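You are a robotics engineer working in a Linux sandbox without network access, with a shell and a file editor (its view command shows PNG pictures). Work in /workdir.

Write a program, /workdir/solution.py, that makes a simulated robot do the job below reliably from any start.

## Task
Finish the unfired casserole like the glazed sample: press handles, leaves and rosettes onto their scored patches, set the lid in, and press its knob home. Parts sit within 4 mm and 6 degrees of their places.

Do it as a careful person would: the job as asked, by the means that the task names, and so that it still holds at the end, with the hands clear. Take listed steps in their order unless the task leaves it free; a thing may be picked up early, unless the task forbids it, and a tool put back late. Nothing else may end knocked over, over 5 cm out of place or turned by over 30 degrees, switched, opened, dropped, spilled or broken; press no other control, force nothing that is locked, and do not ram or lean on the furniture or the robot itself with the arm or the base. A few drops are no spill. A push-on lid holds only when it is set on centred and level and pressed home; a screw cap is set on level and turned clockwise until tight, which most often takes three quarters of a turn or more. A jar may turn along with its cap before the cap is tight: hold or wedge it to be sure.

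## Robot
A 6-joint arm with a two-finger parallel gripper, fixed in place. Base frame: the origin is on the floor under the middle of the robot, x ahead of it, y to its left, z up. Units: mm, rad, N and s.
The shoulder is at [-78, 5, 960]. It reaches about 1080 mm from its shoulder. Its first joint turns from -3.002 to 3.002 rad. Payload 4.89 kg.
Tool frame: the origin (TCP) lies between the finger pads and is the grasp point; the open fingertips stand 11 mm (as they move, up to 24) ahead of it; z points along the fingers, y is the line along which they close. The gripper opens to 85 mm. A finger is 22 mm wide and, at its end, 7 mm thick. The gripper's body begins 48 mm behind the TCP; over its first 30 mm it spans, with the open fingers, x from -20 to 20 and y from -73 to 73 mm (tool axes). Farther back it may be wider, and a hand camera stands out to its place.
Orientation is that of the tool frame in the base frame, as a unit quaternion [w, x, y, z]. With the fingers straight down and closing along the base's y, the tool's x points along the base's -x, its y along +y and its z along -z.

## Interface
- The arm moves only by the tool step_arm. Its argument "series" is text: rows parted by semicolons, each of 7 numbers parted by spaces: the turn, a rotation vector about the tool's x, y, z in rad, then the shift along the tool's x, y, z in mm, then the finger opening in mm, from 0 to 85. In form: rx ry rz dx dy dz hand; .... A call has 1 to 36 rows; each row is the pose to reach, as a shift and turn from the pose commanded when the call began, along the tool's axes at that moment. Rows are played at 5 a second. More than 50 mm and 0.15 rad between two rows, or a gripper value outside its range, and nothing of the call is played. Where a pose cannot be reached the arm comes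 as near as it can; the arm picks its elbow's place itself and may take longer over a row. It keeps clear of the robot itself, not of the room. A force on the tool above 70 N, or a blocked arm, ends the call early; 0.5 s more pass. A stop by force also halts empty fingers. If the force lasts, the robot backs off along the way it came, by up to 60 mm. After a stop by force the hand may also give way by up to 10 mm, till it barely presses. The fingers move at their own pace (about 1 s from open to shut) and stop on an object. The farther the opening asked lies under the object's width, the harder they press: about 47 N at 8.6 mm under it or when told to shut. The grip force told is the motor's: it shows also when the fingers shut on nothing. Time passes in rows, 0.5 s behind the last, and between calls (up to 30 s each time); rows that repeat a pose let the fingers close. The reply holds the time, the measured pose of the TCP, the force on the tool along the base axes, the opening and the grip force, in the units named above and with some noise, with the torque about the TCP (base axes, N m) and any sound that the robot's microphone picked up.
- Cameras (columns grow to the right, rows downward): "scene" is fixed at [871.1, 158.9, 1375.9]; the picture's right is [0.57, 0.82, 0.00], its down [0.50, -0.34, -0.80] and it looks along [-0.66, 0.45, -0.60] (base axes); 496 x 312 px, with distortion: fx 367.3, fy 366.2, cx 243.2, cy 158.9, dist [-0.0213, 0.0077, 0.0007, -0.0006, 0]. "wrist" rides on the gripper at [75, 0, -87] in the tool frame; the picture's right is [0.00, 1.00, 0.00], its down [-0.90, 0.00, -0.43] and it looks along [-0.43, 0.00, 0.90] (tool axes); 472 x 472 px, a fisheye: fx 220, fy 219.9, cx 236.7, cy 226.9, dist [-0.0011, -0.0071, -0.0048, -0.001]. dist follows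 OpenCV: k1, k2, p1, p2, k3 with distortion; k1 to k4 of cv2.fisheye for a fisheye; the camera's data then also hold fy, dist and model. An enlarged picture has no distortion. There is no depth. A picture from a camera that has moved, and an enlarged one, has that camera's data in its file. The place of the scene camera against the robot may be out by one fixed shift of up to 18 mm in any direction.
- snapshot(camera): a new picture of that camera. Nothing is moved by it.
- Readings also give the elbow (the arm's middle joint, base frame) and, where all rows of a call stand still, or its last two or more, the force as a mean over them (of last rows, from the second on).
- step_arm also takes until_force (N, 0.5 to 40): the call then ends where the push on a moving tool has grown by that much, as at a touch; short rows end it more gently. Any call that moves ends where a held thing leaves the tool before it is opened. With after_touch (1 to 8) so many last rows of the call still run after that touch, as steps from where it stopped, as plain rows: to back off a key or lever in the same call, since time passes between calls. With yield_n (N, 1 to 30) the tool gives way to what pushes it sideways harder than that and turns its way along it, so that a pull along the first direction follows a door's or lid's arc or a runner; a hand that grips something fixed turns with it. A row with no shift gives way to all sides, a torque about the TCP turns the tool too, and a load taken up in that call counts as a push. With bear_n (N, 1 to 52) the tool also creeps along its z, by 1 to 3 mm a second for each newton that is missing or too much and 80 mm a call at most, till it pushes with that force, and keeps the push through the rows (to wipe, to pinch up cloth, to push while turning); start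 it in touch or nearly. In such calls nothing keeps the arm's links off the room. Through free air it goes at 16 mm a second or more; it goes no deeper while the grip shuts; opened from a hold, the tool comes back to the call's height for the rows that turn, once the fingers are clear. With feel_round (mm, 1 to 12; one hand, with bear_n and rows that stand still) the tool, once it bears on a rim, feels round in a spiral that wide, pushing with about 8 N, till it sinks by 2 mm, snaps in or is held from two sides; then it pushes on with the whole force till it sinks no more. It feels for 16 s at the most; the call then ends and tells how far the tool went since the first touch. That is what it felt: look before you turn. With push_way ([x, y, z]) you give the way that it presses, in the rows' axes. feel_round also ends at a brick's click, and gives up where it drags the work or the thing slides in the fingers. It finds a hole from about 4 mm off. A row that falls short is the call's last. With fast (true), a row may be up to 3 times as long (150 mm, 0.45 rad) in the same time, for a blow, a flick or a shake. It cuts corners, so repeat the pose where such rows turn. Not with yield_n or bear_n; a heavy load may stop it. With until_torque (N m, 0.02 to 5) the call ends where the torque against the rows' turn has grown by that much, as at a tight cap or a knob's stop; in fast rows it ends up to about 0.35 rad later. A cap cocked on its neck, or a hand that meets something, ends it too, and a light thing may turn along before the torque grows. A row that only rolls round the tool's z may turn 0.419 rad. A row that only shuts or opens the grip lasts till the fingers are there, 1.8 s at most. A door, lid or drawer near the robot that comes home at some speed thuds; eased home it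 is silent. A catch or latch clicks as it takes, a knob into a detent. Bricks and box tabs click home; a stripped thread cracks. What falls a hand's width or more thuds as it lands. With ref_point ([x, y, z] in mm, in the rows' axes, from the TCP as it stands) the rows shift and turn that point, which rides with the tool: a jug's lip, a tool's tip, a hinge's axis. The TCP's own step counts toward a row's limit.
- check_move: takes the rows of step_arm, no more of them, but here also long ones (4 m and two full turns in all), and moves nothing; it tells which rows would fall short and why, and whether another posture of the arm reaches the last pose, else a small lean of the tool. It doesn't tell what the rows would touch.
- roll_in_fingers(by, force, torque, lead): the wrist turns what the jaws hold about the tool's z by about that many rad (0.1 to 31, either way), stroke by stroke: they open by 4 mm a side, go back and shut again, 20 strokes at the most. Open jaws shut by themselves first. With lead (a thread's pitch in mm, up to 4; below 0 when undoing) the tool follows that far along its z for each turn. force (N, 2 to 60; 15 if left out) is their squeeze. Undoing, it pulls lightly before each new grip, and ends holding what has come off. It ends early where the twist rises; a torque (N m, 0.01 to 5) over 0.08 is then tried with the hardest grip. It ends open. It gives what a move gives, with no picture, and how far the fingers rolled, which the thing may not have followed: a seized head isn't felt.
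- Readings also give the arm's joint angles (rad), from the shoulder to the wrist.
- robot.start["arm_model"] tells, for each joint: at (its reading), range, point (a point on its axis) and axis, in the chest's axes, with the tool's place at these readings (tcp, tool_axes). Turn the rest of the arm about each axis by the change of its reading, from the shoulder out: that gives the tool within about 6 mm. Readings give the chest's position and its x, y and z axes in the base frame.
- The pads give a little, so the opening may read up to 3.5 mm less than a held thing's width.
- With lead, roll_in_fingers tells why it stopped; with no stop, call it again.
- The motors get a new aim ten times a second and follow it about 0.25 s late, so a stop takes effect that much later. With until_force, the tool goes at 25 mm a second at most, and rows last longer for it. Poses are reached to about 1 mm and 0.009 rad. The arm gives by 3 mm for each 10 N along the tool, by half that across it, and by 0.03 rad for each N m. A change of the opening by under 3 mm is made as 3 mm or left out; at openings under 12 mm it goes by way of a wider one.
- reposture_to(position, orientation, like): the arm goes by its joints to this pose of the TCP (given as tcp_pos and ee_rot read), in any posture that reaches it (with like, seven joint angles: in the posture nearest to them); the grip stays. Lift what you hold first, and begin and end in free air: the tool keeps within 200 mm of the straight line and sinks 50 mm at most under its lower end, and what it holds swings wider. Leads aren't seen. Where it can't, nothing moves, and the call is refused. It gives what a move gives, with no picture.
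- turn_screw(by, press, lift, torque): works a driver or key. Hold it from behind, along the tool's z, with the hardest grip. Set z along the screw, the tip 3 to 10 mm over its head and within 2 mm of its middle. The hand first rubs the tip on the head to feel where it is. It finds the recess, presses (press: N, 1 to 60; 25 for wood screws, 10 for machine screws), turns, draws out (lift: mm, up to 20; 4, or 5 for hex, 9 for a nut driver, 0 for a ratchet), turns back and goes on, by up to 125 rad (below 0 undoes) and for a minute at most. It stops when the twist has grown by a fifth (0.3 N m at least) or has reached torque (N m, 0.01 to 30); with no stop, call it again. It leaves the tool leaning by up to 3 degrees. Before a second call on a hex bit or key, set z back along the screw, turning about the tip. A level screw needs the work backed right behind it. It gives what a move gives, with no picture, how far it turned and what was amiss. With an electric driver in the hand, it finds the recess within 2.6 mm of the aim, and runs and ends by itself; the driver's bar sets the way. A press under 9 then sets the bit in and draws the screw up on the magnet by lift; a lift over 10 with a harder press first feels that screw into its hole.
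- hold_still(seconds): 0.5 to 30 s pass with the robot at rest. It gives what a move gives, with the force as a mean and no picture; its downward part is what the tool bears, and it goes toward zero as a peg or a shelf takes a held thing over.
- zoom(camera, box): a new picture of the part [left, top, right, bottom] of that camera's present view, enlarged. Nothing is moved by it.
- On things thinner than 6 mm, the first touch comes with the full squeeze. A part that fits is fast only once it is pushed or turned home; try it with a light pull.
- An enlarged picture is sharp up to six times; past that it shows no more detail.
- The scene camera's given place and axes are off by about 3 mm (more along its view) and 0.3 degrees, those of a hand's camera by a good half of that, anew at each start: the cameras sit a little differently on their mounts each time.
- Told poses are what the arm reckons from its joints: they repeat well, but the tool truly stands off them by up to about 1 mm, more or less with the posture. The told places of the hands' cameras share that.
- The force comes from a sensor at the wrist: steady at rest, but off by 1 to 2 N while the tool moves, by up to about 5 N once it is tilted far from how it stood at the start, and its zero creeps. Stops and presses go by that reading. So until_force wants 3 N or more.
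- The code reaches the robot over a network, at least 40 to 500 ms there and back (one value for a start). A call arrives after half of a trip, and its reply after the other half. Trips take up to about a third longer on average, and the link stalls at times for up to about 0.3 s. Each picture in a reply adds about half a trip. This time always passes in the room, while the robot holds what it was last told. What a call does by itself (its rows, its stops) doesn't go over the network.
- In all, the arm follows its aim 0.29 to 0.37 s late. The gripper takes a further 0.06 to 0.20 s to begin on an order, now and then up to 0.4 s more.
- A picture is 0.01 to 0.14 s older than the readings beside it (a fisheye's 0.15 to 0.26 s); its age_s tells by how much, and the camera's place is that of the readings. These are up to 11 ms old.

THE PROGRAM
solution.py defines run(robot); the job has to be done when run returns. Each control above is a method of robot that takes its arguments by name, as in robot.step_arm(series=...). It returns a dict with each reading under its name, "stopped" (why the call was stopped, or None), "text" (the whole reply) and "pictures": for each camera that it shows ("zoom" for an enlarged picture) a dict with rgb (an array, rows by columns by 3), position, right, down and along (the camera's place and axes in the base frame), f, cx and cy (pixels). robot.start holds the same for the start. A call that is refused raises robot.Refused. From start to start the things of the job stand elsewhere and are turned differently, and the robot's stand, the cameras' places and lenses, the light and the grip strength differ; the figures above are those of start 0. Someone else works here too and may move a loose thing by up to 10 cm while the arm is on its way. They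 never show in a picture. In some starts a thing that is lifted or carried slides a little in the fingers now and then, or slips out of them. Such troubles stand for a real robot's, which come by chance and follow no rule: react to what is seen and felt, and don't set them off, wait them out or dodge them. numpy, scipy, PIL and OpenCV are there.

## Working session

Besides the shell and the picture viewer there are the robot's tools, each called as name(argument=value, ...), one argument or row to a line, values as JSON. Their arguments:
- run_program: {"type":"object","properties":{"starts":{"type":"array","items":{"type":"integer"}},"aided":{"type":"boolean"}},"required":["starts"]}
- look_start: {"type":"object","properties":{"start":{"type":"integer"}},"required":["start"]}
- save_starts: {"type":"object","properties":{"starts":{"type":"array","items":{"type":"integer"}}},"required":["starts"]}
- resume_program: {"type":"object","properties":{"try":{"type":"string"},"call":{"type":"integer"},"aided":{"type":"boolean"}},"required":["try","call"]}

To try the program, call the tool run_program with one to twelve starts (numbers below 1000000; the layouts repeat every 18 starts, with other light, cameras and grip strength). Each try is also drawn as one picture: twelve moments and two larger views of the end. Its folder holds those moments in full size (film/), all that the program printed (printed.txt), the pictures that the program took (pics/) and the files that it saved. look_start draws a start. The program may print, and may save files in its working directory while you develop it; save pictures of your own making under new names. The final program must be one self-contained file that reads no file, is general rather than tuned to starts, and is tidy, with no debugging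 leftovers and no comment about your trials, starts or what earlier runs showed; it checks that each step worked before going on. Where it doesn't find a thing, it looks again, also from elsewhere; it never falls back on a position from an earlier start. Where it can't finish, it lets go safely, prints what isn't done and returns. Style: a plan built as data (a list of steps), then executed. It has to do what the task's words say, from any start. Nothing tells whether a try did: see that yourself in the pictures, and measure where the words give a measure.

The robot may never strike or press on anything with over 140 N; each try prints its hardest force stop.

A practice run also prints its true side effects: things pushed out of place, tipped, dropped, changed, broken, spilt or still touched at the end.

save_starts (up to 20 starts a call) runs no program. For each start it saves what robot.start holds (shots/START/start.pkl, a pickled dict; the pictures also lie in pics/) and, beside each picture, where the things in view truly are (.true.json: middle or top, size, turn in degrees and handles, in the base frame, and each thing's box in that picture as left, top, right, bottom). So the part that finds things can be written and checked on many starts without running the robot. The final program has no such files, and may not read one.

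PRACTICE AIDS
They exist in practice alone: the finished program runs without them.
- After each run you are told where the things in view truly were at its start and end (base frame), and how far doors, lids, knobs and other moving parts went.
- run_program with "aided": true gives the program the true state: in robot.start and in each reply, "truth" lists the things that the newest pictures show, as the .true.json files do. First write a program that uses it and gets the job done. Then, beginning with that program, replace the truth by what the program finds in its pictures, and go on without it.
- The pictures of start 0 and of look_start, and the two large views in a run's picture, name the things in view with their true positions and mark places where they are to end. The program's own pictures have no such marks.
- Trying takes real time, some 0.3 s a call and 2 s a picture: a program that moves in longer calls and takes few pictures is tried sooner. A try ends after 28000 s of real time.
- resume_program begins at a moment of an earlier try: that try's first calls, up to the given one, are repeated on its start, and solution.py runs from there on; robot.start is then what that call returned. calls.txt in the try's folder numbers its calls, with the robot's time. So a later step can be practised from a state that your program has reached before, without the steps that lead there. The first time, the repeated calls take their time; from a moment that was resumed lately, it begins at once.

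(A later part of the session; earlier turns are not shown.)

```bash
cd /workdir && sed -n 1,420p src/d_job.py
```

```text
# ---------------------------------------------------------------- the things and their places


@dataclass(frozen=True, eq=False)
class Kind:
    """A kind of loose thing, and how it is pinched when it stands upright."""
    name: str
    shape: Shape
    paint: str
    folds: int              # it looks the same this many ways round
    width: float            # across the pinch
    grip: float             # the opening asked to hold it
    ease: float             # the opening that frees it
    pinch: float            # the height of the pinch over its foot
    depth: float = 0        # how far the pinch lies behind the fingertips
    sway: float = 0         # how far it may tip sideways on its foot, in degrees
    swivel: float = 0       # how far it may turn between the pads, in degrees
    low: float = 0          # how far down its patch it is set, to keep the upper finger off the pot's neck
    mark: object = None     # a line that shows on its upper face alone
    tips: tuple = (0,)      # by how many degrees it may lie tipped over
    topple: float = 50      # from how many degrees of tip it rights itself when it is let go

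    def hold(self, lean):
        """The tool's pose in the thing's frame; the tool leans about the line along which the fingers close."""
        corner = max(0, 11 * np.sin(lean) - self.depth)
        pinch = pose((-corner, 0, self.pinch + corner), (0, lean, 0))
        return pinch @ frame(UP * (fingertips(self.width) - self.depth), -UP, (1, 0, 0))

    def stances(self):
        """The poses in which it may stand upright."""
        return turns(24 // self.folds if self.folds < ROUND else 1, 2 * np.pi / self.folds)

    def rests(self):
        """The poses in which it may lie."""
        return [turn @ rest for rest in map(self.shape.resting, self.tips) for turn in turns(12)]

    def middle(self, T):
        return apply(T, UP * self.shape.height / 2)

    def face_up(self, view, T):
        return self.mark is None or marked(view, T, self.mark)


def turns(count, whole=2 * np.pi):
    return [pose(turn=UP * whole * i / count) for i in range(count)]


ROUND = 12
HANDLES = Kind("handle", HANDLE, "clay", 2, width=11.2, grip=8.4, ease=15.4, pinch=25, depth=13, sway=4, swivel=0.7,
               tips=(0, 95), topple=9)
LEAVES = Kind("leaf", LEAF, "green", 2, width=16.8, grip=14, ease=22, pinch=2.2, swivel=2, mark=VEIN,
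              tips=(0, 90, 180))
ROSETTES = Kind("rosette", ROSETTE, "white", 8, width=24, grip=21, ease=27.4, pinch=2.8, swivel=3, low=0.7,
                mark=BOSS, tips=(0, 90, 180))
LIDS = Kind("lid", LID, "clay", ROUND, width=15.6, grip=0, ease=36, pinch=25, mark=STUB, tips=(0, 153.6), topple=70)
KNOBS = Kind("knob", KNOB, "clay", ROUND, width=37.2, grip=0, ease=56, pinch=20, depth=10, tips=(0, 70, 180), topple=15)


def arch_pinch(along, about):
    """A pinch across a handle's arch, at an angle along the arch and an angle about it."""
    spoke = np.array([np.cos(along), 0, np.sin(along)])
    way = np.sin(about) * spoke + (0, np.cos(about), 0)
    return 3.5 * UP + spoke * (21.2 - 2.3 * np.sin(about) ** 2), way, 11.4 + 4 * np.sin(about), 25 + 35 * np.sin(about)


def rim_pinch(spoke):
    """A pinch of the lid's rim by its two faces, in this direction from its middle."""
    return 54.4 * spoke + 6.4 * UP, unit(0.47 * spoke + UP), 11, 80


# Where a fallen thing may be pinched: the middle of the pinch, its direction, its width and how slippery it is.
PINCHES = {HANDLES: [(1.5 * UP, level(0), 57.5, 50), *(arch_pinch(along, about) for along in rad([45, 90, 135])
                                                 for about in rad(np.arange(0, 180, 15)))],
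           LEAVES: [(4 * UP, level(0), 32, 60), (4 * UP, level(np.pi / 2), 16.8, 15), (4 * UP, UP, 8.3, 10)],
           ROSETTES: [(4 * UP, UP, 10, 20), *((4 * UP, way, 24, 15) for way in level(rad(np.arange(0, 180, 22.5))))],
           LIDS: [*((29 * UP, way, 15.6, 20) for way in level(rad(np.arange(0, 180, 30)))),
                  *map(rim_pinch, level(rad(np.arange(0, 360, 15))))],
           KNOBS: [(20 * UP, way, 37.2, 40) for way in level(rad(np.arange(0, 180, 15)))]}

# By how many degrees the hand may lean to pinch a fallen thing.
LEANS = (0, 15, -15, 30, -30, 44, -44, 52, -52, 60, -60)
# Where on the pads the middle of a pinch may lie: aside, and behind the fingertips.
PADS = ((0, 5), (0, 2), (6, 4), (-6, 4), (8, 2), (-8, 2), (9, 1), (-9, 1))

BAT_HEIGHT = 8.2
LID_SEAT = pose(UP * 116)
KNOB_SEAT = pose(UP * 23)


def offset(seat, T):
    """How far a thing is off its seat: shifts in mm and turns in degrees, in the seat's axes."""
    return np.r_[apply(inv(seat), T[:3, 3]), np.degrees(turn_of(inv(seat) @ T))]


def laid_on(seat, T):
    """T brought down onto the plane of the seat, keeping its sideways tip and its turn."""
    x, y, _, tip, _, turn = offset(seat, T)
    return seat @ pose((x, y, 0), rad([tip, 0, turn]))


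def lean_of(T):
    """How many degrees a pose's z axis is from straight down."""
    return np.degrees(np.arccos(np.clip(-T[2, 2], -1, 1)))


def lean_limit(up):
    """How many degrees the hand may lean when this direction in it is to point up: more with its camera on top."""
    return 44 + 16 * max(np.cos(bearing(up)), 0)


def way_out(tool):
    """Poses that take the hand back and up from a pose, and then stand it straight."""
    way = [moved(tool @ pose(-back * UP), up * UP) for back, up in ((10, 2), (25, 8), (40, 20), (40, 45))]
    return [*way, frame(way[-1][:3, 3], -UP, np.cross(UP, tool[:3, 1]))]


# ---------------------------------------------------------------- the job


class Job:
    """What is known of the bench, and the actions that the plan's steps are made of."""

    def __init__(self, robot):
        self.robot, self.arm = robot, Arm(robot)
        self.eye, self.chance = Eye(robot, self.arm), np.random.default_rng(0)
        self.pot = None         # the pot's pose
        self.slab = None        # the slab's pose
        self.bench = None       # the bench's colour
        self.haunts = {}        # for each kind, where to look for it first
        self.misses = []        # the places at which the fingers went for a thing in vain
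        self.failed = []        # the tool's poses at pinches that failed
        self.sought = None      # the kind that the present step is about
        self.held = None        # the kind of what is in the fingers
        self.way = []           # the poses through which it was carried
        self.begun = []         # the steps that were begun, each time anew
        self.placed = set()     # the steps whose things were left on their seats

    # ---- finding

    def survey(self):
        """Find the pot and the slab, and where the other things are likely to be."""
        scene = self.robot.start["pictures"]["scene"]
        eye, along = np.array(scene["position"]), np.array(scene["along"])
        aim = eye + along * (BENCH - eye[2]) / along[2]
        for centre in [aim, *(aim + 200 * level(rad(np.arange(0, 360, 90))))]:
            self.arm.travel(self.eye.stand(centre, 510), hand=85)
            view = self.eye.whole()
            self.bench = bench_colour(view, centre)
            clay, slate = view.paint("clay", self.bench), view.paint("slate", self.bench)
            pots = search(view, POT_HULL, clay, turns(1), disc(centre, 450, 6))
            slabs = search(view, SLAB, slate, turns(36, np.pi), disc(centre, 450, 8))
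            note("survey", [round(s, 2) for s, _ in pots[:2] + slabs[:2]])  #D
            if not pots or not slabs or pots[0][0] < 0.6:
                continue
            pot, self.slab = pots[0][1], fit([view], SLAB, slabs[0][1], (8, 8, 0, 0, 0, 4))
            if match(view, SLAB, self.slab, [(POT_HULL, pot)]) < 0.6:
                continue
            for kind in (HANDLES, LEAVES, ROSETTES):
                self.haunts[kind] = [self.slab[:3, 3]]
            places = self.open_places(view, pot, disc(pot[:3, 3], 420, 3))
            for kind in (LIDS, KNOBS):
                self.haunts[kind] = [T[:3, 3] for _, T in search(view, kind.shape, clay, turns(1), places)[:2]]
                note("  ", kind.name, *(p[:2] for p in self.haunts[kind]))  #D
            if self.measure_pot(pot):
                return
        raise Trouble("the casserole and the slab were not found")

    def measure_pot(self, pot):
        """Fix the pot's pose, and the camera's true place on the hand, from several sides."""
        self.arm.travel(self.eye.stand(pot[:3, 3], 400))
        view = self.eye.zoom(apply(pot, UP * 70), 135)
        spots = [(view.paint(step.kind.paint, self.bench), step.kind.middle(step.seat)) for step in self.placed]
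        pot = facing(view, fit([view], POT, pot, (8, 8, 0, 0, 0, 0)), spots)
        views = [self.look_at_pot(pot, degrees) for degrees in (50, 0, -50)]
        terms = np.vstack([np.hstack([np.eye(3)[:, :2], -view.tool[:3, :3]]) for view in views])
        for spread in ((4, 4, 4, 0, 0, 2), (1.5, 1.5, 1.5, 0, 0, 1)):
            views = [View(view.picture, view.tool, view.opening, self.eye.mount) for view in views]
            fits = [fit([view], POT, pot, spread) for view in views]
            places = np.concatenate([T[:3, 3] - UP * BENCH for T in fits])
            x, y, *shift = np.linalg.lstsq(terms, places, rcond=None)[0]
            pot = pose((x, y, BENCH), UP * bearing(sum(T[:3, 0] for T in fits)))
            self.eye.mount = self.eye.mount + shift
        note("pot", pot[:2, 3], np.degrees(bearing(pot[:3, 0])), "mount", self.eye.mount, [round(match(view, POT, T), 2) for view, T in zip(views, fits)])  #D
        if min(match(view, POT, T) for view, T in zip(views, fits)) < 0.6 or norm(self.eye.mount) > 15:
            self.eye.mount = np.zeros(3)
            return False
        self.pot = pot
        return True

    def look_at_pot(self, pot, degrees):
        """A view of the whole pot from above and from this side of its front."""
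        front, middle = bearing(pot[:3, 0]), apply(pot, UP * 100)
        side = unit(level(front + rad(degrees)) + 1.45 * UP)
        if self.arm.aim[2, 3] < BENCH + 135:
            self.arm.move(self.arm.above(self.arm.aim))
        self.arm.move(self.eye.stand(middle, 270, side, level(front - 0.8 * rad(degrees))), hand=85)
        return self.eye.zoom(middle, 135)

    def track_pot(self, view, covers=()):
        """Follow the pot, which slides a little under a push."""
        pot = fit([view], POT, self.pot, (3, 3, 0, 0, 0, 1.5), covers)
        self.pot = pot if match(view, POT, pot, covers) > 0.5 else None
        if self.pot is None:
            raise Trouble("the casserole is not where it was")

    def open_places(self, view, pot, places):
        """These places set down on the slab, the bat or the bench, without those that the pot hides."""
        on_slab = (abs(apply(inv(self.slab), places)[:, :2]) < (85, 120)).all(1)
        on_bat = norm(apply(inv(pot), places)[:, :2], axis=1) < 110
        places = np.column_stack([places[:, :2], BENCH + SLAB.height * on_slab + BAT_HEIGHT * on_bat])
        return places[~POT_HULL.hides(apply(inv(pot), places + 10 * UP), apply(inv(pot), view.eye))]

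    def sees(self, view, kind, T, covers=(), least=0.58):
        """Whether the view shows the outline and the colour of such a thing at pose T."""
        edges = match(view, kind.shape, T, covers)
        paint = filled(view, kind.shape, T, view.paint(kind.paint, self.bench, shaded=True), covers)
        view.picture["log"]["seen"] = edges, paint  #D
        return edges > least and paint > 0.3

    def look_from(self, side, place, radius):
        """A view of a place from this side, or None where the arm does not get there."""
        for distance in (400, 320, 250):
            with suppress(OutOfReach):
                tool = self.eye.stand(place, distance, side)
                if self.room(tool, 85) > 25:
                    self.arm.travel(tool, hand=85)
                    return self.eye.zoom(place, radius)
        return None

    def slants(self, place):
        """Sides from which a place is seen aslant, past the pot and not from beyond."""
        sides = unit(level(bearing(place - self.pot[:3, 3]) + rad([45, -45, 0, 90, -90, 135, -135, 180])) + 1.1 * UP)
        return [side for side in sides if side @ self.arm.outward(place) < 0.3
                and not POT.hides(apply(inv(self.pot), [place]), apply(inv(self.pot), place + 400 * side))[0]]

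    def look_for(self, kind, centre, side):
        """A loose thing of this kind near a place: its pose and whether it stands upright, or None."""
        wide = self.look_from(side, centre, 195)
        if wide is None:
            return None
        paint, places = wide.paint(kind.paint, self.bench), self.open_places(wide, self.pot, disc(centre, 195, 2.5))
        for _, guess in search(wide, kind.shape, paint, kind.stances(), places):
            view = self.eye.zoom(kind.middle(guess), kind.shape.radius + 25)
            thing = fit([view], kind.shape, guess, (3, 3, 0, 0, 0, 8 * (kind.folds < ROUND)))
            if kind.face_up(view, thing) and self.sees(view, kind, thing, least=0.85) and not self.missed(thing):
                note("  ", "found", kind.name, thing[:3, 3], np.degrees(bearing(thing[:3, 0])))  #D
                return thing, True
        guesses = search(wide, kind.shape, paint, kind.rests(), places, least=0.12)
        spots = [np.r_[kind.middle(T)[:2], lowest(T, kind.shape.points)] for _, T in guesses]
        if kind.folds == ROUND and norm((centre - self.pot[:3, 3])[:2]) < 90:
            spots.insert(0, np.r_[centre[:2], BENCH + 125])
        for spot, view in [(spot, self.eye.zoom(spot, kind.shape.radius + 35)) for spot in spots]:
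            thing = self.locate(kind, spot, view)
            if thing is not None and self.missed(thing) < 6:
                upright = lean_of(thing) > 176 and kind.face_up(view, thing) and not self.missed(thing)
                return frame(thing[:3, 3], UP, thing[:3, 0]) if upright else thing, upright
        return None

    def missed(self, thing):
        """How often the fingers have gone for something at this pose in vain."""
        return sum(norm(thing[:3, 3] - miss) < 8 for miss in self.misses)

    def locate(self, kind, spot, view):
        """The pose of a thing that lies anyhow near a spot, from a view of it and two more; None if it isn't there."""
        shape, covers, views = kind.shape, self.solids(), [view]

        def refit(T, across, up, tilt):
            return fit(views, shape, T, (across, across, up, tilt, tilt, tilt), covers, pose(kind.middle(T)))

        def merit(T):
            marks = [marked(v, T, kind.mark) for v in views
                     if kind.mark is not None and unit(v.eye - T[:3, 3]) @ T[:3, 2] > 0.3]
            edges = np.mean([match(v, shape, T, covers) for v in views])
            buried = np.mean(self.gaps(apply(T, shape.points[::20])) < -3.5)
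            return edges - 1.5 * buried + 0.2 * any(marks) - 0.1 * bool(marks)

        guesses = [moved(rest, spot + self.chance.normal(0, shape.radius / 5, 3) * (1, 1, 0))
                   for rest in kind.rests() * (6 // len(kind.tips))]
        guesses = [refit(T, shape.radius / 4, 0, 15) for T in guesses]
        guesses = [T for T in guesses if self.sees(view, kind, T, covers, least=0.65)]
        if not guesses:
            return None
        middle = kind.middle(max(guesses, key=merit))
        others = (self.look_from(side, middle, shape.radius + 30) for side in self.slants(middle))
        views += islice(filter(None, others), 2)
        thing = refit(max((refit(T, 2, 6, 12) for T in guesses), key=merit), 1, 1, 4)
        note("  ", "locate", kind.name, kind.middle(thing), np.degrees(np.arccos(thing[2, 2])), merit(thing), [match(v, shape, thing, covers) for v in views])  #D
        sure = len(views) > 1 and merit(thing) > 0.7 and self.sees(view, kind, thing, covers)
        return self.settled(kind, thing) if sure else None

    def settled(self, kind, thing):
        """The thing brought to rest on the bench, the bat or the slab, if it nearly does."""
        lift = min(BENCH + np.array([0, BAT_HEIGHT, SLAB.height]) - lowest(thing, kind.shape.points), key=abs)
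        return moved(thing, lift * UP) if abs(lift) < 3 else thing

    def find(self, kind):
        """Look for a loose thing of this kind where it is likely to be, then all round the pot."""
        foot, sides = self.pot[:3, 3], level(bearing(self.pot[:3, 0]) + rad([0, 60, -60, 120, -120]))
        looks = [(centre, UP) for centre in (*self.haunts[kind], *(foot + 220 * sides))]
        looks += [(foot + 100 * side, unit(side + UP)) for side in sides[:3]]
        for centre, side in looks:
            found = self.look_for(kind, centre, side)
            if found:
                return found
        raise Lost(f"no loose {kind.name} was found")

    def free_place(self):
        """The place on the slab that is farthest from the parts on it."""
        self.arm.travel(self.eye.stand(self.slab[:3, 3], 400), hand=85)
        view, grid = self.eye.zoom(self.slab[:3, 3], 170), disc(UP * 25, 150, 4)
        self.slab = fit([view], SLAB, self.slab, (5, 5, 0, 0, 0, 1.5), [(POT, self.pot)])
        paint = np.max([view.paint(kind.paint, self.bench) for kind in (HANDLES, LEAVES, ROSETTES)], axis=0)
        top, inner = (apply(self.slab, grid[(abs(grid[:, :2]) < half).all(1)]) for half in ((78, 113), (50, 75)))
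        parts = top[sample(blur(paint, 2), view.project(top)) > 0.5]
        room = norm(inner[:, None] - parts, axis=2).min(1, initial=75)
        return inner[np.argmax(room - 0.05 * norm(inner - self.slab[:3, 3], axis=1))]

    # ---- taking and carrying

    def solids(self, but=None):
        """The shapes and poses of the slab, the pot and what has been put on it, but for one step's thing."""
        trimmings = [(step.kind.shape, self.pot @ step.seat) for step in self.placed - {but}]
        return [(SLAB, self.slab), (POT, self.pot), *trimmings]

    def gaps(self, points):
        """How far each of these points keeps off the solids; the pot is given a wider berth."""
        return np.min([shape.distance(apply(inv(T), points)) - 1.5 * (shape is POT) for shape, T in self.solids()], 0)

    def room(self, tool, opening):
        """How far the hand keeps off the bench and the solids."""
        hand = apply(tool, hand_outline(opening))
        return min(hand[:, 2].min() - BENCH, self.gaps(hand).min())

    def reaches(self, *goals, spare=5):
        """Whether the arm gets to all these poses with its links well off the solids."""
        arm = self.arm
        return arm.reaches(*goals, spare=spare) and all(self.gaps(arm.links(T)).min() > LINK_RADIUS for T in goals)

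    def handiest(self, T, count, hold, rise, opening=None):
        """T turned by a count-th of a turn or several, to where the arm holds it best and can lift it; or None."""
        options = sorted((T @ turn for turn in turns(count)), key=lambda P: P[:3, 0] @ self.arm.outward(P[:3, 3]))
        return next((P for P in options[:max(2, count // 2)]
                     if (opening is None or self.room(moved(P @ hold, UP), opening) > 3)
                     and self.reaches(P @ hold, P @ pose(UP * rise) @ hold, spare=15)), None)

    def plan_hold(self, kind, thing, seat):
        """The hold with the least lean, and how the upright thing and its seat are turned for it; or None."""
        for lean in rad([0, 10, 15, 20, 25, 30, 35]):
            hold, is_round = kind.hold(lean), kind.folds == ROUND
            start = self.handiest(thing, kind.folds, hold, 145 if is_round else 60, kind.width + 14)
            end = self.handiest(seat, ROUND if is_round else 2, hold, 45)
            if start is not None and end is not None:
                return hold, start, end
        return None

    def take(self, kind, hold, thing):
        """Go down to an upright thing, looking at it twice on the way, and pinch it."""
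        self.arm.travel(moved(thing @ hold, UP * 38), hand=kind.width + 14)
        for last in (False, True):
            view = self.eye.zoom(kind.middle(thing), kind.shape.radius + 15)
            seen = fit([view], kind.shape, thing, (2.5, 2.5, 0, 0, 0, 4 * (kind.folds < ROUND)))
            if not self.sees(view, kind, seen, least=0.5) or last and norm(offset(thing, seen)[:2]) > 2.5:
                raise Trouble(f"the {kind.name} is not where it was")
            thing = seen
            if not last and self.arm.move(moved(thing @ hold, UP * 30), thing @ hold, step=5, touch=5):
                raise Trouble(f"the fingers met something beside the {kind.name}")
        self.held, self.way = kind, [self.arm.aim]
        self.grasp()
        note(kind.name, "at", thing[:3, 3], "lean", np.degrees(np.arccos(-hold[2, 2])), self.arm.width, self.arm.squeeze)  #D

    def pick(self, step):
        """Find the step's thing and take it. Gives the tool's pose in its frame, and its seat in the pot's frame."""
        kind = step.kind
        for _ in range(7):
            thing, upright = self.find(kind)
            plan = upright and self.plan_hold(kind, thing, self.pot @ step.seat @ pose((0, -kind.low, 0)))
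            self.misses.append(thing[:3, 3])
            self.remember(thing[:3, 3])
            if plan:
                hold, start, end = plan
                self.take(kind, hold, start)
                self.misses.pop()
                return hold, inv(self.pot) @ end
            self.set_right(kind, thing)
        raise Trouble(f"the {kind.name} cannot be set upright")

    def remember(self, place):
        """Note a place at which to look first for what is sought."""
        others = [haunt for haunt in self.haunts[self.sought] if norm((haunt - place)[:2]) > 30]
        self.haunts[self.sought] = [np.r_[place[:2], BENCH], *others]

    def grasp(self):
        self.arm.still(6, self.held.grip)
        self.check_hold()

    def holds(self):
        return self.arm.squeeze > 8 and self.arm.width > self.arm.hand + 1

    def check_hold(self):
        if not self.holds():
            raise Slipped(f"the {self.held.name} is not in the fingers")
        if abs(self.arm.width - self.held.width) > 2.5:
            raise Trouble(f"the {self.held.name} sits askew in the fingers")

    def carry(self, *goals):
        self.way += goals
        self.arm.move(*goals, step=22)
        self.check_hold()

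    def headroom(self, place):
        """The height at which the held part clears what stands near this place."""
        shape = self.held.shape
        if (abs(apply(inv(self.slab), place)[:2]) < np.add((85, 120), shape.radius + 35)).all():
            return BENCH + 37 + (HANDLE.height if self.sought is HANDLES else shape.height)
        gaps = [norm((place - spot)[:2]) - kind.shape.radius for kind in (LIDS, KNOBS) for spot in self.haunts[kind]]
        return BENCH + (45 if min(gaps, default=0) < shape.radius + 45 else 16)

    def round_the_pot(self, hold, end):
```

```bash
cd /workdir && sed -n 421,900p src/d_job.py
```

```text
        """Poses of the tool that take the held part upright, low and round the pot's near side toward end."""
        arm, centre, start = self.arm, self.pot[:3, 3], self.arm.aim @ inv(hold)
        near = bearing(-arm.outward(centre))
        sides = [wrap(bearing(T[:3, 3] - centre) - near) for T in (start, end)]
        yaws = [wrap(bearing(T[:3, 0]) - bearing(-arm.outward(T[:3, 3]))) for T in (start, end)]
        radii = np.array([norm((T[:3, 3] - centre)[:2]) for T in (start, end)])
        route = [at_height(start, max(self.headroom(start[:3, 3]), start[2, 3] + 12)) @ hold]
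        count = int(max(abs(sides[1] - sides[0]) / 0.12, abs(yaws[1] - yaws[0]) / 0.3)) + 2
        for side, yaw in zip(np.linspace(*sides, count)[1:], np.linspace(*yaws, count)[1:]):
            for radius in max(150, *(radii - 300 * abs(side - np.array(sides)))) + np.arange(0, 60, 6):
                place = centre + radius * level(near + side)
                tool = at_height(pose(place, UP * (bearing(-arm.outward(place)) + yaw)), self.headroom(place)) @ hold
                if self.room(tool, self.held.width) > 5:
                    break
            route.append(tool)
        return route

    def leave(self, step=None):
        """Note that the fingers are about to let go, and of which step's thing on its seat."""
        self.held, self.way = None, []
        self.placed |= {step} - {None}

    def put_back(self):
        """Set what is held down where it was taken, and open the fingers."""
        arm, kind, way = self.arm, self.held, self.way
        self.leave()
        try:
            arm.still(6, kind.grip)
            if self.holds():
                nearest = np.argmin([norm(T[:3, 3] - arm.tool[:3, 3]) for T in way])
                arm.move(*way[nearest:0:-1], moved(way[0], 12 * UP), step=22)
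                arm.move(moved(way[0], -10 * UP), step=2, touch=3)
        except Slipped:
            pass
        self.remember(apply(arm.tool, UP * fingertips(arm.width)))
        arm.still(4, kind.ease)

    def let_go(self):
        """Put down what is held, and lift the hand clear."""
        arm = self.arm
        try:
            if self.held:
                self.put_back()
            if arm.aim[2, 3] < BENCH + 200:
                arm.withdraw(-45 * arm.aim[:3, 2])
            arm.move(arm.above(arm.aim))
        except (Trouble, self.robot.Refused) as trouble:
            print(f"letting go: {trouble}")

    # ---- things that have fallen

    def grips(self, kind, thing):
        """The ways to pinch a thing as it lies: a cost, the tool's pose, and the width."""
        for (middle, way, width, slip), sign, degrees in product(PINCHES[kind], (1, -1), LEANS):
            way = sign * thing[:3, :3] @ way
            if abs(way[2]) > 0.8:
                continue
            jaws = frame(apply(thing, middle), way, -UP) @ frame((0, 0, 0), *level(rad([degrees, degrees + 90])))
            failures = sum(norm((T - jaws)[:3, 3]) < 45 and abs(T[:3, 1] @ way) > 0.85 for T in self.failed)
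            if failures > 1 or lean_of(jaws) > lean_limit(jaws[2, :3]) + 1:
                continue
            cost = 60 * failures + lean_of(jaws) / 3 - 10 * jaws[:3, 2] @ self.arm.outward(jaws[:3, 3])
            for aside, depth in PADS:
                tool = jaws @ pose((aside, 0, depth - fingertips(width)))
                if kind.shape.distance(apply(inv(thing) @ tool, hand_outline(width + 7))).min() > 0.5:
                    room = min(self.room(T, width + 7) for T in (tool, *way_out(tool)))
                    if room > 0.2:
                        yield cost + slip / depth - 4 * min(room, 3), tool, width

    def release(self, kind, held, width):
        """A cost, and the tool's pose that sets a thing, held at this pose in it, most nearly upright on the origin."""
        lean = rad(min(lean_of(held), 68 if kind is LIDS else lean_limit(held[:3, 2])))
        tool = inv(frame(kind.middle(held), np.sin(lean) * level(bearing(held[:3, 2])) - np.cos(lean) * UP, (1, 0, 0)))
        foot, finger = lowest(tool @ held, kind.shape.points), lowest(tool, hand_outline(width))
        tip, drop = 180 - lean_of(tool @ held), max(foot - finger, 0)
        cost = np.interp(tip, (0, kind.topple, kind.topple + 10, 100, 180), (0, 25, 80, 120, 200))
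        return cost + drop + lean_of(tool) / 3, moved(tool, (drop - foot) * UP)

    def plan_regrasp(self, kind, thing, place):
        """The tool's poses that take a thing from where it lies to the most upright rest at place, and the width."""
        outward = self.arm.outward(place)
        plans = [(cost + more, start, down, width) for cost, start, width in self.grips(kind, thing)
                 for more, down in [self.release(kind, inv(start) @ thing, width)]]
        for _, start, down, width in sorted(plans, key=lambda plan: plan[0]):
            if not self.reaches(start, *way_out(start)[2:]):
                continue
            top = (inv(start) @ thing)[:3, 2]
            ends = (moved(turn @ down, place) for turn in turns(12))
            for end in sorted(ends, key=lambda T: T[:3, :3] @ (10 * top + (1, 0, -5)) @ outward):
                if (end[:3, 2] @ outward > -0.2 and self.room(moved(end, 4 * UP), width + 10) > 3
                        and self.reaches(end, *way_out(end)[2::2])):
                    note("   regrasp", len(plans), _, "lean", np.sign(start[2, 0]) * lean_of(start), np.sign(end[2, 0]) * lean_of(end), "w", width, "tip", 180 - lean_of(end @ inv(start) @ thing), "room", self.room(start, width + 7))  #D
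                    return start, end, width
        return None

    def plan_nudge(self, kind, thing):
        """The tool's poses through which the shut fingers push a thing toward the open."""
        points, middle = apply(thing, kind.shape.points[::10]), kind.middle(thing)
        away, hand = level(bearing(middle - self.pot[:3, 3])), hand_outline(0)

        def cramp(way):
            end = np.r_[middle[:2], BENCH + 4] + 50 * way
            return 2 * max(norm(end - self.pot[:3, 3]), 165) - self.gaps([end])[0]

        ways = [way for way in level(rad(np.arange(0, 360, 12)))
                if min(self.gaps(points + 3 * UP + way * gone).min() for gone in range(10, 60, 10)) > -4]
        stances = list(product((0, 6, -6, 12, -12), (2.5, 5, 11), (0, 0.3, 0.6, 0.95), turns(8)))
        for way, (aside, height, lean, turn) in product(sorted(ways, key=cramp), stances):
            tool = frame(middle + aside * np.cross(UP, way), -UP - lean * away, away) @ turn @ pose(-fingertips(0) * UP)
            tool = moved(tool, (points[:, 2].min() + height - lowest(tool, hand)) * UP)
            if self.room(tool, 0) < 0.5:
                continue
            touch = next((gone for gone in range(-50, 0, 2)
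                          if kind.shape.distance(apply(inv(thing) @ moved(tool, gone * way), hand)).min() < 0), None)
            stroke = [moved(tool, (touch + gone) * way) for gone in range(-7, 50, 7)] if touch else []
            path = stroke and [*way_out(stroke[0]), *stroke, *way_out(stroke[-1])]
            if path and all(self.room(T, 0) > 0.5 for T in path) and self.reaches(*path):
                note("   nudge", np.degrees(bearing(way)), aside, height, lean, touch)  #D
                return stroke
        raise Trouble(f"the {kind.name} can be neither pinched nor pushed as it lies")

    def reach_in(self, kind, tool, opening):
        """Bring the fingers to a pose beside a thing, feeling for anything in their way."""
        arm, (above, leaning, *way) = self.arm, way_out(tool)[::-1]
        arm.travel(above, hand=opening)
        if arm.move(leaning, touch=10) or arm.move(*way, tool, step=5, touch=4) and norm((arm.tool - tool)[:3, 3]) > 2:
            arm.move(*(T for T in (*way[::-1], leaning) if T[2, 3] > arm.tool[2, 3] + 3), above)
            raise Trouble(f"the fingers met something beside the {kind.name}")

    def back_out(self):
        way = way_out(self.arm.aim)
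        self.arm.withdraw((way[2] - self.arm.aim)[:3, 3])
        self.arm.move(*way[3:])

    def nudge(self, kind, thing):
        """Push a thing that cannot be pinched where it lies out of its corner."""
        stroke = self.plan_nudge(kind, thing)
        self.reach_in(kind, stroke[0], 0)
        self.arm.move(stroke[-1], step=3, touch=10)
        note("   pushed", norm((self.arm.aim - stroke[0])[:3, 3]))  #D
        self.arm.withdraw((stroke[0] - stroke[1])[:3, 3] / 2)
        self.back_out()
        self.track_pot(self.look_at_pot(self.pot, 0))

    def set_right(self, kind, thing):
        """Pinch a thing as it lies, and set it down on a free place of the slab, as nearly upright as the hand can."""
        arm, place = self.arm, self.free_place()
        plan = self.plan_regrasp(kind, thing, place)
        if plan is None:
            return self.nudge(kind, thing)
        start, end, width = plan
        self.failed.append(start)
        self.reach_in(kind, start, width + 7)
        self.held, self.way = replace(kind, grip=width - 3, ease=width + 7), [arm.aim]
        for grip in width - np.array([3, 6, 8]):
            arm.still(6, grip)
            if arm.width > grip + 2:
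                break
        self.held = replace(self.held, width=arm.width, grip=grip)
        note("   width", arm.width, arm.squeeze)  #D
        way, over = way_out(start), way_out(end)[-1]
        if kind.folds < ROUND:
            self.carry(*way)
            base = frame(apply(arm.aim, UP * (fingertips(width) + 30)), UP, -arm.outward(start[:3, 3]))
            self.carry(*self.round_the_pot(inv(base) @ arm.aim, frame(place, UP, -arm.outward(place))))
        else:
            self.carry(*way[:-1])
            self.carry(arm.above(way[-1]), arm.above(over))
        self.carry(over, moved(end, 45 * UP), moved(end, 10 * UP))
        touch = arm.feel(-UP, 20, force=2.5, step=1)
        self.remember(place)
        self.failed, self.misses = [], []
        self.leave()
        arm.play([touch] * 5, width + 10)
        self.back_out()

    # ---- handles, leaves and rosettes

    def look_at_patch(self, kind, seat, guess, spread):
        """Follow the pot, and find the part that lies on the patch between the fingers. None if it isn't seen."""
        self.track_pot(self.eye.zoom(apply(self.pot, 0.6 * seat[:3, 3] + 48 * UP), 110), [(kind.shape, guess)])
        view = self.eye.zoom(kind.middle(self.pot @ seat), 40)
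        part = fit([view], kind.shape, laid_on(self.pot @ seat, guess), spread)
        self.pot = fit([view], POT, self.pot, (1, 1, 0, 0, 0, 1), [(kind.shape, part)])
        return part if self.sees(view, kind, part) else None

    def touch_patch(self, kind, seat, hold):
        """Rest the held part on its patch, correcting till it lies true. Gives the hold as it then is."""
        arm = self.arm
        for _ in range(5):
            place = self.pot @ seat
            arm.move(place @ pose(8 * UP) @ hold)
            self.check_hold()
            arm.feel(-place[:3, 2], 18, force=2, step=0.5)
            part = self.look_at_patch(kind, seat, arm.tool @ inv(hold), (2.5, 1.5, 0, kind.sway, 0, kind.swivel))
            if part is None:
                raise Trouble(f"the {kind.name} sits askew in the fingers")
            hold, error = inv(part) @ arm.tool, offset(self.pot @ seat, part)
            note("   touch", error[[0, 1, 3, 5]], "proud", offset(place, arm.tool @ inv(self.nominal))[2])  #D
            if norm(error[:2]) < 1.7 and norm(error[3:]) < 3:
                return hold
            arm.move(moved(arm.aim, 6 * place[:3, 2]))
        raise Trouble(f"the {kind.name} does not come to lie true on its patch")

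    def stick(self, step, seat, nominal):
        """Press the held part on and ease the fingers; unless it stays clear of both, pinch it and press harder."""
        arm, kind, hold = self.arm, step.kind, nominal
        for force in np.linspace(2.5, 6, 8):
            hold = self.touch_patch(kind, seat, hold)
            normal, touch = (self.pot @ seat)[:3, 2], arm.tool
            downhill = unit(normal * normal[2] - UP)
            arm.bear(-normal, force)
            note("   force", arm.push(-normal))  #D
            arm.still(5, kind.ease)
            drift = min((arm.tool - touch)[:3, 3] @ downhill, 0)
            arm.play([moved(arm.aim, 2 * normal * (not kind.sway) + (kind.low / 2 - drift) * downhill)] * 3)
            play, centred = (arm.width - kind.width) / 2, laid_on(self.pot @ seat, arm.tool @ inv(hold))
            spread = (2.5, 2.5, 0, kind.sway, 0, 2 * kind.swivel)
            part = self.look_at_patch(kind, seat, moved(centred, downhill * play / 2), spread)
            if part is None:
                note("   unseen")  #D
                part = moved(centred, downhill * play)
            slide = (apply(part, UP * kind.pinch) - apply(centred, UP * kind.pinch)) @ downhill
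            error = offset(self.pot @ seat, part)
            note("   eased", error[[0, 1, 3, 5]], "gap", play - slide)  #D
            if 0.4 - play < slide < play - 0.8 and norm(error[:2]) < 2.7 and norm(error[3:]) < 4:
                self.leave(step)
                arm.withdraw(max(slide, 0) * downhill + normal, hand=max(kind.ease, 25))
                return
            proud = np.clip(offset(np.eye(4), hold @ inv(nominal))[2], -5, 5) if kind.sway else 0
            hold = pose(UP * proud) @ nominal
            across = apply(inv(self.pot @ seat) @ centred, UP * kind.pinch)[1]
            again = self.pot @ seat @ pose((error[0], across, 0.3)) @ hold
            arm.play(arm.path([again], 5) + [again] * 2)
            self.grasp()
        raise Trouble(f"the {kind.name} does not stay on its patch")

    def press_on(self, step):
        """Take a part to its patch, and press it on till it stays there when the fingers open."""
        hold, seat = self.pick(step)
        self.nominal = hold  #D
        over = self.pot @ seat @ pose(45 * UP)
        self.carry(*self.round_the_pot(hold, over), over @ hold)
        self.track_pot(self.eye.zoom(apply(self.pot, 0.6 * seat[:3, 3] + 48 * UP), 110), [(step.kind.shape, over)])
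        self.stick(step, seat, hold)
        self.arm.withdraw(20 * over[:3, 2], step=3)
        self.arm.withdraw(25 * over[:3, 2])

    # ---- lid and knob

    def measure_hold(self, kind, hold):
        """The tool's pose in the frame of the round thing that it holds up."""
        guess = self.arm.tool @ inv(hold)
        view = self.eye.zoom(kind.middle(guess), kind.shape.radius + 15)
        thing = fit([view], kind.shape, guess, (3, 0.7, 3, 0, 4, 0), axes=guess @ pose(UP * kind.pinch))
        note("   in hand", offset(guess, thing)[:5])  #D
        if not self.sees(view, kind, thing):
            raise Trouble(f"the {kind.name} sits askew in the fingers")
        return inv(thing) @ self.arm.tool

    def lower_onto(self, step, sight):
        """Take a round thing and rest it on its seat, which sight finds. Gives the tool's pose at the touch."""
        arm, kind = self.arm, step.kind
        hold, seat = self.pick(step)
        over = self.pot @ seat @ pose(32 * UP)
        self.carry(at_height(arm.aim @ inv(hold), over[2, 3]) @ hold, over @ hold)
        for _ in range(4):
            hold = self.measure_hold(kind, hold)
            place = sight(seat, [(kind.shape, arm.tool @ inv(hold))])
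            arm.move(place @ pose(18 * UP) @ hold)
            touch = arm.feel(-UP, 28, force=3, step=1.5)
            note("   touch", offset(place, touch @ inv(hold))[:3])  #D
            if offset(place, touch @ inv(hold))[2] < 4:
                return touch
            arm.move(place @ pose(32 * UP) @ hold)
            self.check_hold()
        raise Trouble(f"the {kind.name} does not go down onto its seat")

    def sight_mouth(self, seat, covers):
        self.track_pot(self.eye.zoom(apply(self.pot, 100 * UP), 125), covers)
        return self.pot @ seat

    def sight_stub(self, seat, covers):
        self.sight_mouth(seat, covers + [(LID, self.pot @ LID_SEAT)])
        view, covers = self.eye.zoom(apply(self.pot, 125 * UP), 90), covers + [(POT, self.pot)]
        lid = fit_in_gap(view, LID, self.pot @ seat @ inv(KNOB_SEAT), covers)
        note("   lid", offset(self.pot @ seat, lid)[:2])  #D
        if marked(view, self.pot, GALLERY) or not self.sees(view, LIDS, lid, covers):
            raise Trouble("the lid is not seen in the casserole")
        return lid @ KNOB_SEAT

    def set_in(self, step):
        """Take the lid by its stub and lower it into the pot's mouth."""
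        touch = self.lower_onto(step, self.sight_mouth)
        self.leave(step)
        self.arm.play([touch] * 5, step.kind.ease)
        self.arm.withdraw(50 * UP)

    def press_home(self, step):
        """Lower the knob onto the lid's stub and push till it snaps home."""
        arm = self.arm
        touch = self.lower_onto(step, self.sight_stub)
        while "snap" not in arm.play([moved(arm.aim, -2.5 * UP)] * 4)["text"]:
            if arm.push(-UP) > 55 or arm.aim[2, 3] < touch[2, 3] - 30:
                raise Trouble("the knob does not snap home")
        note("   snap", arm.push(-UP))  #D
        self.leave(step)
        arm.play([moved(touch, -2 * UP)] * 3)
        arm.still(4, step.kind.ease)
        arm.withdraw(50 * UP)

    # ---- checking

    def is_done(self, step):
        """Whether the step's thing is seen sitting true on its seat, from one side or another."""
        kind, is_round = step.kind, step.kind.folds == ROUND
        side = 0.55 * np.degrees(bearing(step.seat[:3, 3]))
        for degrees in (side, side - np.copysign(30, side)):
            self.track_pot(self.look_at_pot(self.pot, degrees))
            seat, covers = self.pot @ step.seat, self.solids(but=step) * (kind is LIDS)
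            view = self.eye.zoom(kind.middle(seat), kind.shape.radius + 20)
            thing = fit([view], kind.shape, seat, (2, 2, 0, kind.sway / 3, 0, 3 * (not is_round)), covers)
            error, gaping = offset(seat, thing), kind is LIDS and marked(view, self.pot, GALLERY)
            seen = self.sees(view, kind, thing, covers) and not gaping
            note("   check", error[[0, 1, 3, 5]], view.picture["log"]["seen"])  #D
            if seen and norm(error[:3]) < 4 and norm(error[3:]) < 6:
                return True
        return False

    def finish(self, step, tries=12):
        """Do a step, anew after any trouble, till it is seen to be done."""
        self.sought = step.kind
        while tries > 0:
            tries -= 1
            try:
                if self.pot is None:
                    self.survey()
                if step in (self.placed if step.kind is KNOBS else self.begun) and self.is_done(step):
                    self.placed.add(step)
                    return True
                if step in self.placed:
                    print(f"{step.text}: the {step.kind.name} is not on its seat")
                    self.remember(apply(self.pot @ step.seat, 80 * UP))
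                self.placed.discard(step)
                self.begun.append(step)
                step.action(self, step)
            except (Trouble, self.robot.Refused) as trouble:
                print(f"{step.text}: {trouble}")
                self.let_go()
                tries -= 3 * isinstance(trouble, Lost)
        return False

    def review(self, steps):
        """Go over these steps, doing again what has come undone, till a round finds them all done."""
        for _ in range(4):
            before = len(self.begun)
            if not all(self.finish(step) for step in steps):
                break
            if len(self.begun) == before:
                return True
        return False


@dataclass(frozen=True, eq=False)
class Step:
    text: str
    action: callable
    kind: Kind
    seat: np.ndarray        # in the pot's frame
    review: bool = False    # whether all the work so far is looked over after it


PLAN = [
    Step("press on the first handle", Job.press_on, HANDLES, seat_on(np.eye(4), 90)),
    Step("press on the second handle", Job.press_on, HANDLES, seat_on(np.eye(4), -90)),
    Step("press on the first leaf", Job.press_on, LEAVES, seat_on(np.eye(4), 54)),
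    Step("press on the second leaf", Job.press_on, LEAVES, seat_on(np.eye(4), -54)),
    Step("press on the first rosette", Job.press_on, ROSETTES, seat_on(np.eye(4), 18)),
    Step("press on the second rosette", Job.press_on, ROSETTES, seat_on(np.eye(4), -18), review=True),
    Step("set the lid in", Job.set_in, LIDS, LID_SEAT),
    Step("press the knob home", Job.press_home, KNOBS, LID_SEAT @ KNOB_SEAT, review=True),
]


def run(robot):
    job = Job(robot)
    try:
        for count, step in enumerate(PLAN, 1):
            if not job.finish(step) or step.review and not job.review(PLAN[:count]):
                undone = [other for other in PLAN if other not in job.placed] or [step]
                print("Not done:", "; ".join(other.text for other in undone))
                return
    finally:
        job.let_go()
    print("The casserole is finished.")
```

```bash
cd /workdir && cat x.sh; cat dev/xlib2.py; cat dev/tail.py; cat d.sh; cat dev/drop.py; ls runs | tail -8; sed -n 300,345p runs/100_start82/calls.txt | cut -c1-150
```

```text
#!/bin/bash
cd /workdir; cat src/a_base.py src/b_shapes.py src/c_sight.py src/d_job.py dev/tail.py dev/xlib2.py > solution.py; echo "$1" >> solution.py
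python -c "import runpy; runpy.run_path(\"solution.py\"); print(\"ok\")"
def run(robot):
    """resume anywhere: lift the hand, survey anew, and go on with STEPS"""
    class R:
        def __getattr__(self, k):
            v = getattr(robot, k)
            if k == 'start':
                if not hasattr(R, 's'):
                    R.s = dict(robot.start); R.s['pictures'] = {c: robot.snapshot(camera=c)['pictures'][c] for c in ('scene', 'wrist')}
                return R.s
            if k == 'Refused': return v
            def call(**kw):
                CALLS[0] += 1; r = v(**kw)
                heard = [l for l in r['text'].split('\n') if 'heard' in l]
                if heard: note('     ', *heard)
                return r
            return call
    try: body(Job(R()))
    except Exception: print(traceback.format_exc()[-900:])
    finally: dump()
def again(j, done, first, last=None, tries=4):
    j.bearings = rad(np.arange(210, 240))
    j.placed = {PLAN[i] for i in done}
    j.begun = list(j.placed) + [PLAN[first]]
    for step in PLAN[first:(last or first) + 1]:
        if not j.finish(step, tries): return print("FAILED", step.text)
def truth(j, word, near=None):
    t = j.robot.snapshot(camera="wrist")["truth"]
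    return [(x["centre"], x["yaw"], x["tilt"]) for x in t if word in x["name"] and (near is None or norm(np.array(x["centre"]) - near) < 45)]
def poke(j):
    a = j.arm; (c, yaw, _), = truth(j, "casserole"); j.pot = pose((c[0], c[1], BENCH), UP * rad(yaw - 90))
    for step in PLAN[5:1:-1]:
        S = j.pot @ step.seat; n = S[:3, 2]; dh = unit(n * n[2] - UP); word = step.kind.name
        opts = [frame(S[:3, 3] + dh * (step.kind.width / 2 + 7 + 5) + n * (3.5 + fingertips(0)), -n, s * S[:3, 0]) for s in (1, -1)]
        T = next(T for T in opts if a.reaches(T, moved(T, 45 * n)))
        a.travel(moved(T, 45 * n), hand=0); before = truth(j, word, S[:3, 3]) + truth(j, "casserole"); a.move(T, step=5); a.still(4); rest = a.force
        seq = []
        for k in range(1, 12):
            a.play([moved(T, -k * dh)] * 3); a.still(4); F = (a.force - rest) @ dh; gone = (T - a.tool)[:3, 3] @ dh; hit = F > 3.5
            seq.append("%.1f:%.1f" % (gone, F))
            if hit: break
        j.eye.zoom(S[:3, 3], 40); _print(*seq, truth(j, word, S[:3, 3]))
        a.move(T, step=2); a.move(moved(T, 45 * n), step=5); after = truth(j, word, S[:3, 3]) + truth(j, "casserole")
        _print(word, hit, "F %.1f gone %.1f" % (F, gone), [np.subtract(t[0][0], t[-1][0]).tolist() for t in (before, after)])


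import pickle, sys, traceback
LOG = []; NOTES = []; CALLS = [0]
_print = print
def print(*a):
    note(*a); _print(NOTES[-1])
def tag():
    f = sys._getframe(2); names = []
    while f and len(names) < 2:
        if f.f_code.co_name not in ('zoom', 'whole', '<listcomp>'): names.append(f.f_code.co_name)
        f = f.f_back
    return ' '.join(names)
def note(*a):
    def f(x):
        if isinstance(x, str): return x
        x = np.asarray(x, float)
        return ','.join(f'{v:.2f}' if isinstance(a, tuple) and abs(x).max() <= 1 and x.min() >= 0 else f'{v:.1f}' for v in x.ravel())
    NOTES.append(' '.join(map(f, a)) + f' #{len(LOG) - 1} c{CALLS[0]}')
_fit = fit
SHAPES = {id(v): k for k, v in list(globals().items()) if isinstance(v, Shape)}
def fit(views, shape, guess, spread, covers=(), axes=None):
    T = _fit(views, shape, guess, spread, covers, axes)
    for view in views: view.picture['log']['fits'].append((SHAPES[id(shape)], T, guess, [(SHAPES[id(s)], P) for s, P in covers]))
    return T
_run = run
def run(robot):
    class Counted:
        def __getattr__(self, k):
            v = getattr(robot, k)
            if k in ('start', 'Refused'): return v
            def call(**kw):
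                CALLS[0] += 1; r = v(**kw)
                heard = [l for l in r['text'].split('\n') if 'heard' in l]
                if heard: note('     ', *heard)
                return r
            return call
    try: _run(Counted())
    except Exception: print(traceback.format_exc()[-900:])
    finally: dump()
HIT = set(); _file = note.__code__.co_filename
def _line(code, n):
    if code.co_filename == _file: HIT.add((code.co_qualname.split('.<locals>')[0], n))
    return sys.monitoring.DISABLE
try:
    sys.monitoring.use_tool_id(3, 'cov'); sys.monitoring.register_callback(3, sys.monitoring.events.LINE, _line); sys.monitoring.set_events(3, sys.monitoring.events.LINE)
except Exception as e: _print(e)
def dump():
    pickle.dump(HIT, open('hit.pkl', 'wb'))
    out = [dict(l, rgb=cv2.imencode('.jpg', l['rgb'], [cv2.IMWRITE_JPEG_QUALITY, 97, cv2.IMWRITE_JPEG_SAMPLING_FACTOR, cv2.IMWRITE_JPEG_SAMPLING_FACTOR_444])[1]) for l in LOG]
    pickle.dump(out, open('log.pkl', 'wb')); open('notes.txt', 'w').write('\n'.join(NOTES) + '\n')
#!/bin/bash
# d.sh STEPS DROPS
cd /workdir; cat src/a_base.py src/b_shapes.py src/c_sight.py src/d_job.py dev/tail.py > solution.py; echo "STEPS=$1; DROPS=$2" >> solution.py; cat dev/drop.py >> solution.py
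python -c "import runpy; runpy.run_path(\"solution.py\"); print(\"ok\")"
DROP = list(DROPS)
_carry = Job.carry
def carry(self, *goals):
    i = PLAN.index(self.begun[-1])
    if i not in DROP or self.held is not PLAN[i].kind: return _carry(self, *goals)
    DROP.remove(i)
    rng = np.random.default_rng(int(self.pot[0, 3] * 1000) + i + 10 * len(DROP))
    rows = self.arm.path(goals, 22); k = rng.integers(2, len(rows))
    for first in range(0, k, 36): self.arm.play(rows[first:min(k, first + 36)])
    T = rows[k] @ pose(UP * 22) @ pose(turn=(0, rad(rng.uniform(-8, 8) * 0), 0)) @ pose(-UP * 22)
    self.way += goals
    note('DROP', i, 'row', k, len(rows), apply(T, UP * 22))
    self.arm.play([T, T], self.held.ease + 4)
    raise Slipped('dropped by the test')
Job.carry = carry
_zoom = Eye.zoom
TRUTH = []
_locate = Job.locate
def locate(self, kind, spot, view):
    T = _locate(self, kind, spot, view)
    if T is not None:
        ts = self.robot.snapshot(camera='wrist').get('truth', [])
        if ts:
            t = min(ts, key=lambda t: norm(np.array(t['centre']) - kind.middle(T)))
            note('     truly', t['name'], kind.middle(T) - t['centre'])
    return T
Job.locate = locate
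def _run(robot):
    job = Job(robot)
    for step in STEPS:
        ok = job.finish(PLAN[step], 9)
        note('=====', PLAN[step].text, 'OK' if ok else 'FAILED')
    job.let_go()
    job.look_at_pot(job.pot, 0)
def print(*a): note(*a)
097_start86
097_start87
097_start88
097_start89
098_start82
099_start82
100_start82
101_start82
300 646.1 s zoom
301 658.6 s step_arm
302 660.2 s step_arm
303 666.6 s step_arm
304 671.5 s step_arm
305 673.7 s step_arm
306 675.9 s step_arm
307 684.0 s step_arm
308 691.8 s step_arm
309 693.8 s step_arm
310 695.6 s step_arm
311 696.8 s step_arm
312 702.3 s step_arm
313 702.4 s zoom
314 702.6 s zoom
315 705.0 s step_arm
316 705.1 s zoom
317 705.4 s zoom
318 711.8 s step_arm
319 711.9 s zoom
320 712.2 s zoom
321 712.4 s zoom
322 714.3 s zoom
323 714.5 s zoom
324 714.7 s zoom
325 714.9 s zoom
326 715.1 s zoom
327 726.5 s step_arm
328 726.7 s zoom
329 734.8 s step_arm
330 736.2 s step_arm
331 736.3 s zoom
332 747.8 s step_arm
333 747.9 s zoom
334 758.8 s step_arm
335 761.2 s step_arm
336 767.2 s step_arm
337 771.9 s step_arm
338 774.3 s step_arm
339 777.2 s step_arm
340 785.2 s step_arm
341 791.6 s step_arm
342 799.3 s step_arm
343 800.7 s step_arm
344 805.7 s step_arm
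345 807.7 s step_arm
```

```bash
cd /workdir && cat runs/100_start82/notes.txt | cut -c1-170; cat tmp/sh.py | head -40; ls runs/100_start82 runs/100_start82/film
```

```text
survey 0.81,0.33,0.78,0.44 #1 c2
   lid 334.0,975.7 415.0,255.7 #1 c2
   knob 145.0,747.7 82.0,879.7 #1 c2
pot 381.6,674.6 -134.9 mount -1.2,-1.3,0.3 0.84,0.81,0.87 #5 c11
   check -0.6,0.9,0.0,-0.0 0.54,1.00 #7 c14
   check 2.0,-1.5,0.0,0.0 0.82,1.00 #9 c17
   locate lid 312.3,941.6,757.6 154.5 0.90 1.00,0.89,0.80 #21 c32
   regrasp 427.0 50.3 lean 0.00 68.0 w 11.0 tip 47.2 room 32.8 #22 c34
   width 11.6 20.9 #22 c39
set the lid in: the arm was stopped: stopped in row 1: the arm was blocked; the commanded pose is now the measured one #22 c40
   check -0.9,1.2,0.0,-0.0 0.60,1.00 #24 c49
   check 1.9,-1.1,0.0,0.0 0.81,1.00 #26 c52
   locate lid 310.6,946.1,757.0 154.5 0.93 1.00,0.90,0.89 #36 c65
   regrasp 437.0 110.3 lean 0.00 68.0 w 11.0 tip 47.1 room 32.1 #37 c67
   width 11.6 20.2 #37 c72
set the lid in: the lid is not in the fingers #37 c75
      heard: thud #37 c77
   check -0.6,1.2,0.0,0.0 0.57,1.00 #39 c81
   check 1.6,-1.3,0.0,0.0 0.78,1.00 #41 c84
   locate lid 541.6,479.2,783.0 154.4 1.00 1.00,1.00,1.00 #51 c98
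   regrasp 334.0 51.5 lean 47.9 -68.0 w 11.0 tip 42.6 room 34.2 #52 c100
   width 15.3 27.5 #52 c105
set the lid in: it met nothing where it was to touch #52 c111
FAILED set the lid in #52 c119
# sh.py RUN idx-list ncols size [raw]
import sys,pickle
exec(open('/workdir/tmp/off.py').read().split('def tpot')[0])
def sheet(ims,n,sz=None,name='m'):
    ims=[cv2.resize(i,(sz,sz),interpolation=cv2.INTER_AREA) if sz else i for i in ims]
    while len(ims)%n: ims.append(np.zeros_like(ims[0]))
    cv2.imwrite(f'/workdir/tmp/{name}.png',np.vstack([np.hstack(ims[r:r+n]) for r in range(0,len(ims),n)]))
def LV(l): return View(l,l['tool'],l['w'],l['mount'])
def render(l,i,sz,raw=False):
    v=LV(l); k=sz/l['rgb'].shape[1]; im=cv2.resize(np.ascontiguousarray(l['rgb'][...,::-1]),(sz,sz),interpolation=cv2.INTER_AREA if k<1 else cv2.INTER_CUBIC)
    if not raw:
        for (s,T,g,cov),col in zip(l['fits'][-2:],[(255,255,0),(255,0,255)]):
            for p in v.outline(globals()[s],T,[(globals()[a],b) for a,b in cov])[1]: cv2.circle(im,tuple(np.int32(((p+.5)*k-.5)*16)),8,col,-1,cv2.LINE_AA,4)
    cv2.putText(im,f"{i} {l['tag'].split()[0]} "+' '.join(f'{x:.2f}' for x in l.get('seen',())),(4,14),0,0.5,(255,255,255),1,cv2.LINE_AA); return im
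if __name__=='__main__' and len(sys.argv)>3:
    ims=[]
    for spec in sys.argv[1].split('+'):
        r,idx=spec.split(':'); L=load(r)
        for part in idx.split(','):
            a,*b=part.split('-'); ims+=[render(L[i],i,int(sys.argv[3]),len(sys.argv)>4) for i in range(int(a),min(len(L),int((b or [a])[0])+1))]
    sheet(ims,int(sys.argv[2]))
runs/100_start82:
calls.txt
film
film.png
hit.pkl
log.pkl
notes.txt
pics
printed.txt
solution.py

runs/100_start82/film:
00_483s.png
01_488s.png
02_516s.png
03_544s.png
04_577s.png
05_610s.png
06_646s.png
07_684s.png
08_727s.png
09_767s.png
10_808s.png
11_840s.png
```

```bash
cd /workdir && sed -n 218,236p runs/097_start82/calls.txt; cat runs/097_start82/printed.txt | head -20
```

```text
218 456.5 s step_arm
219 456.6 s zoom
220 456.9 s zoom
221 464.2 s step_arm
222 464.4 s zoom
223 467.1 s step_arm
224 467.2 s zoom
225 469.9 s step_arm
226 475.1 s step_arm
227 477.1 s step_arm
228 479.3 s step_arm
229 481.2 s step_arm
230 482.6 s step_arm
231 488.2 s step_arm
232 488.3 s zoom
233 488.6 s zoom
234 491.0 s step_arm
235 491.1 s zoom
236 491.4 s zoom
press on the second handle: the handle is not where it was
set the lid in: it slipped out of the fingers
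set the lid in: no loose lid was found
set the lid in: no loose lid was found
set the lid in: no loose lid was found
Not done: set the lid in; press the knob home
```

```bash
cd /workdir && ./x.sh 'def body(j):
    a = j.arm; a.hand = a.width
    def show(tag):
        (c, yaw, tilt), = [t for t in truth(j, "lid") if norm(np.array(t[0]) - a.tool[:3, 3]) < 200][:1] or [((0,0,0),0,0)]
        _print(tag, "w %.1f f %.1f" % (a.width, a.squeeze), "F", np.round(a.force, 1), "centre in tool", np.round(apply(inv(a.tool), c), 1), "tilt", tilt, "z", c[2])
        j.eye.whole(); j.robot.zoom(camera="scene", box=[150, 100, 400, 290])
    _print(np.round(a.tool, 2))
    show("open")
    a.still(8, 0); show("shut")
    a.move(moved(a.aim, 10 * UP), step=3); show("10")
    a.move(moved(a.aim, 50 * UP), step=5); show("60")
    a.still(20); show("wait")
'
```

```text
ok
```

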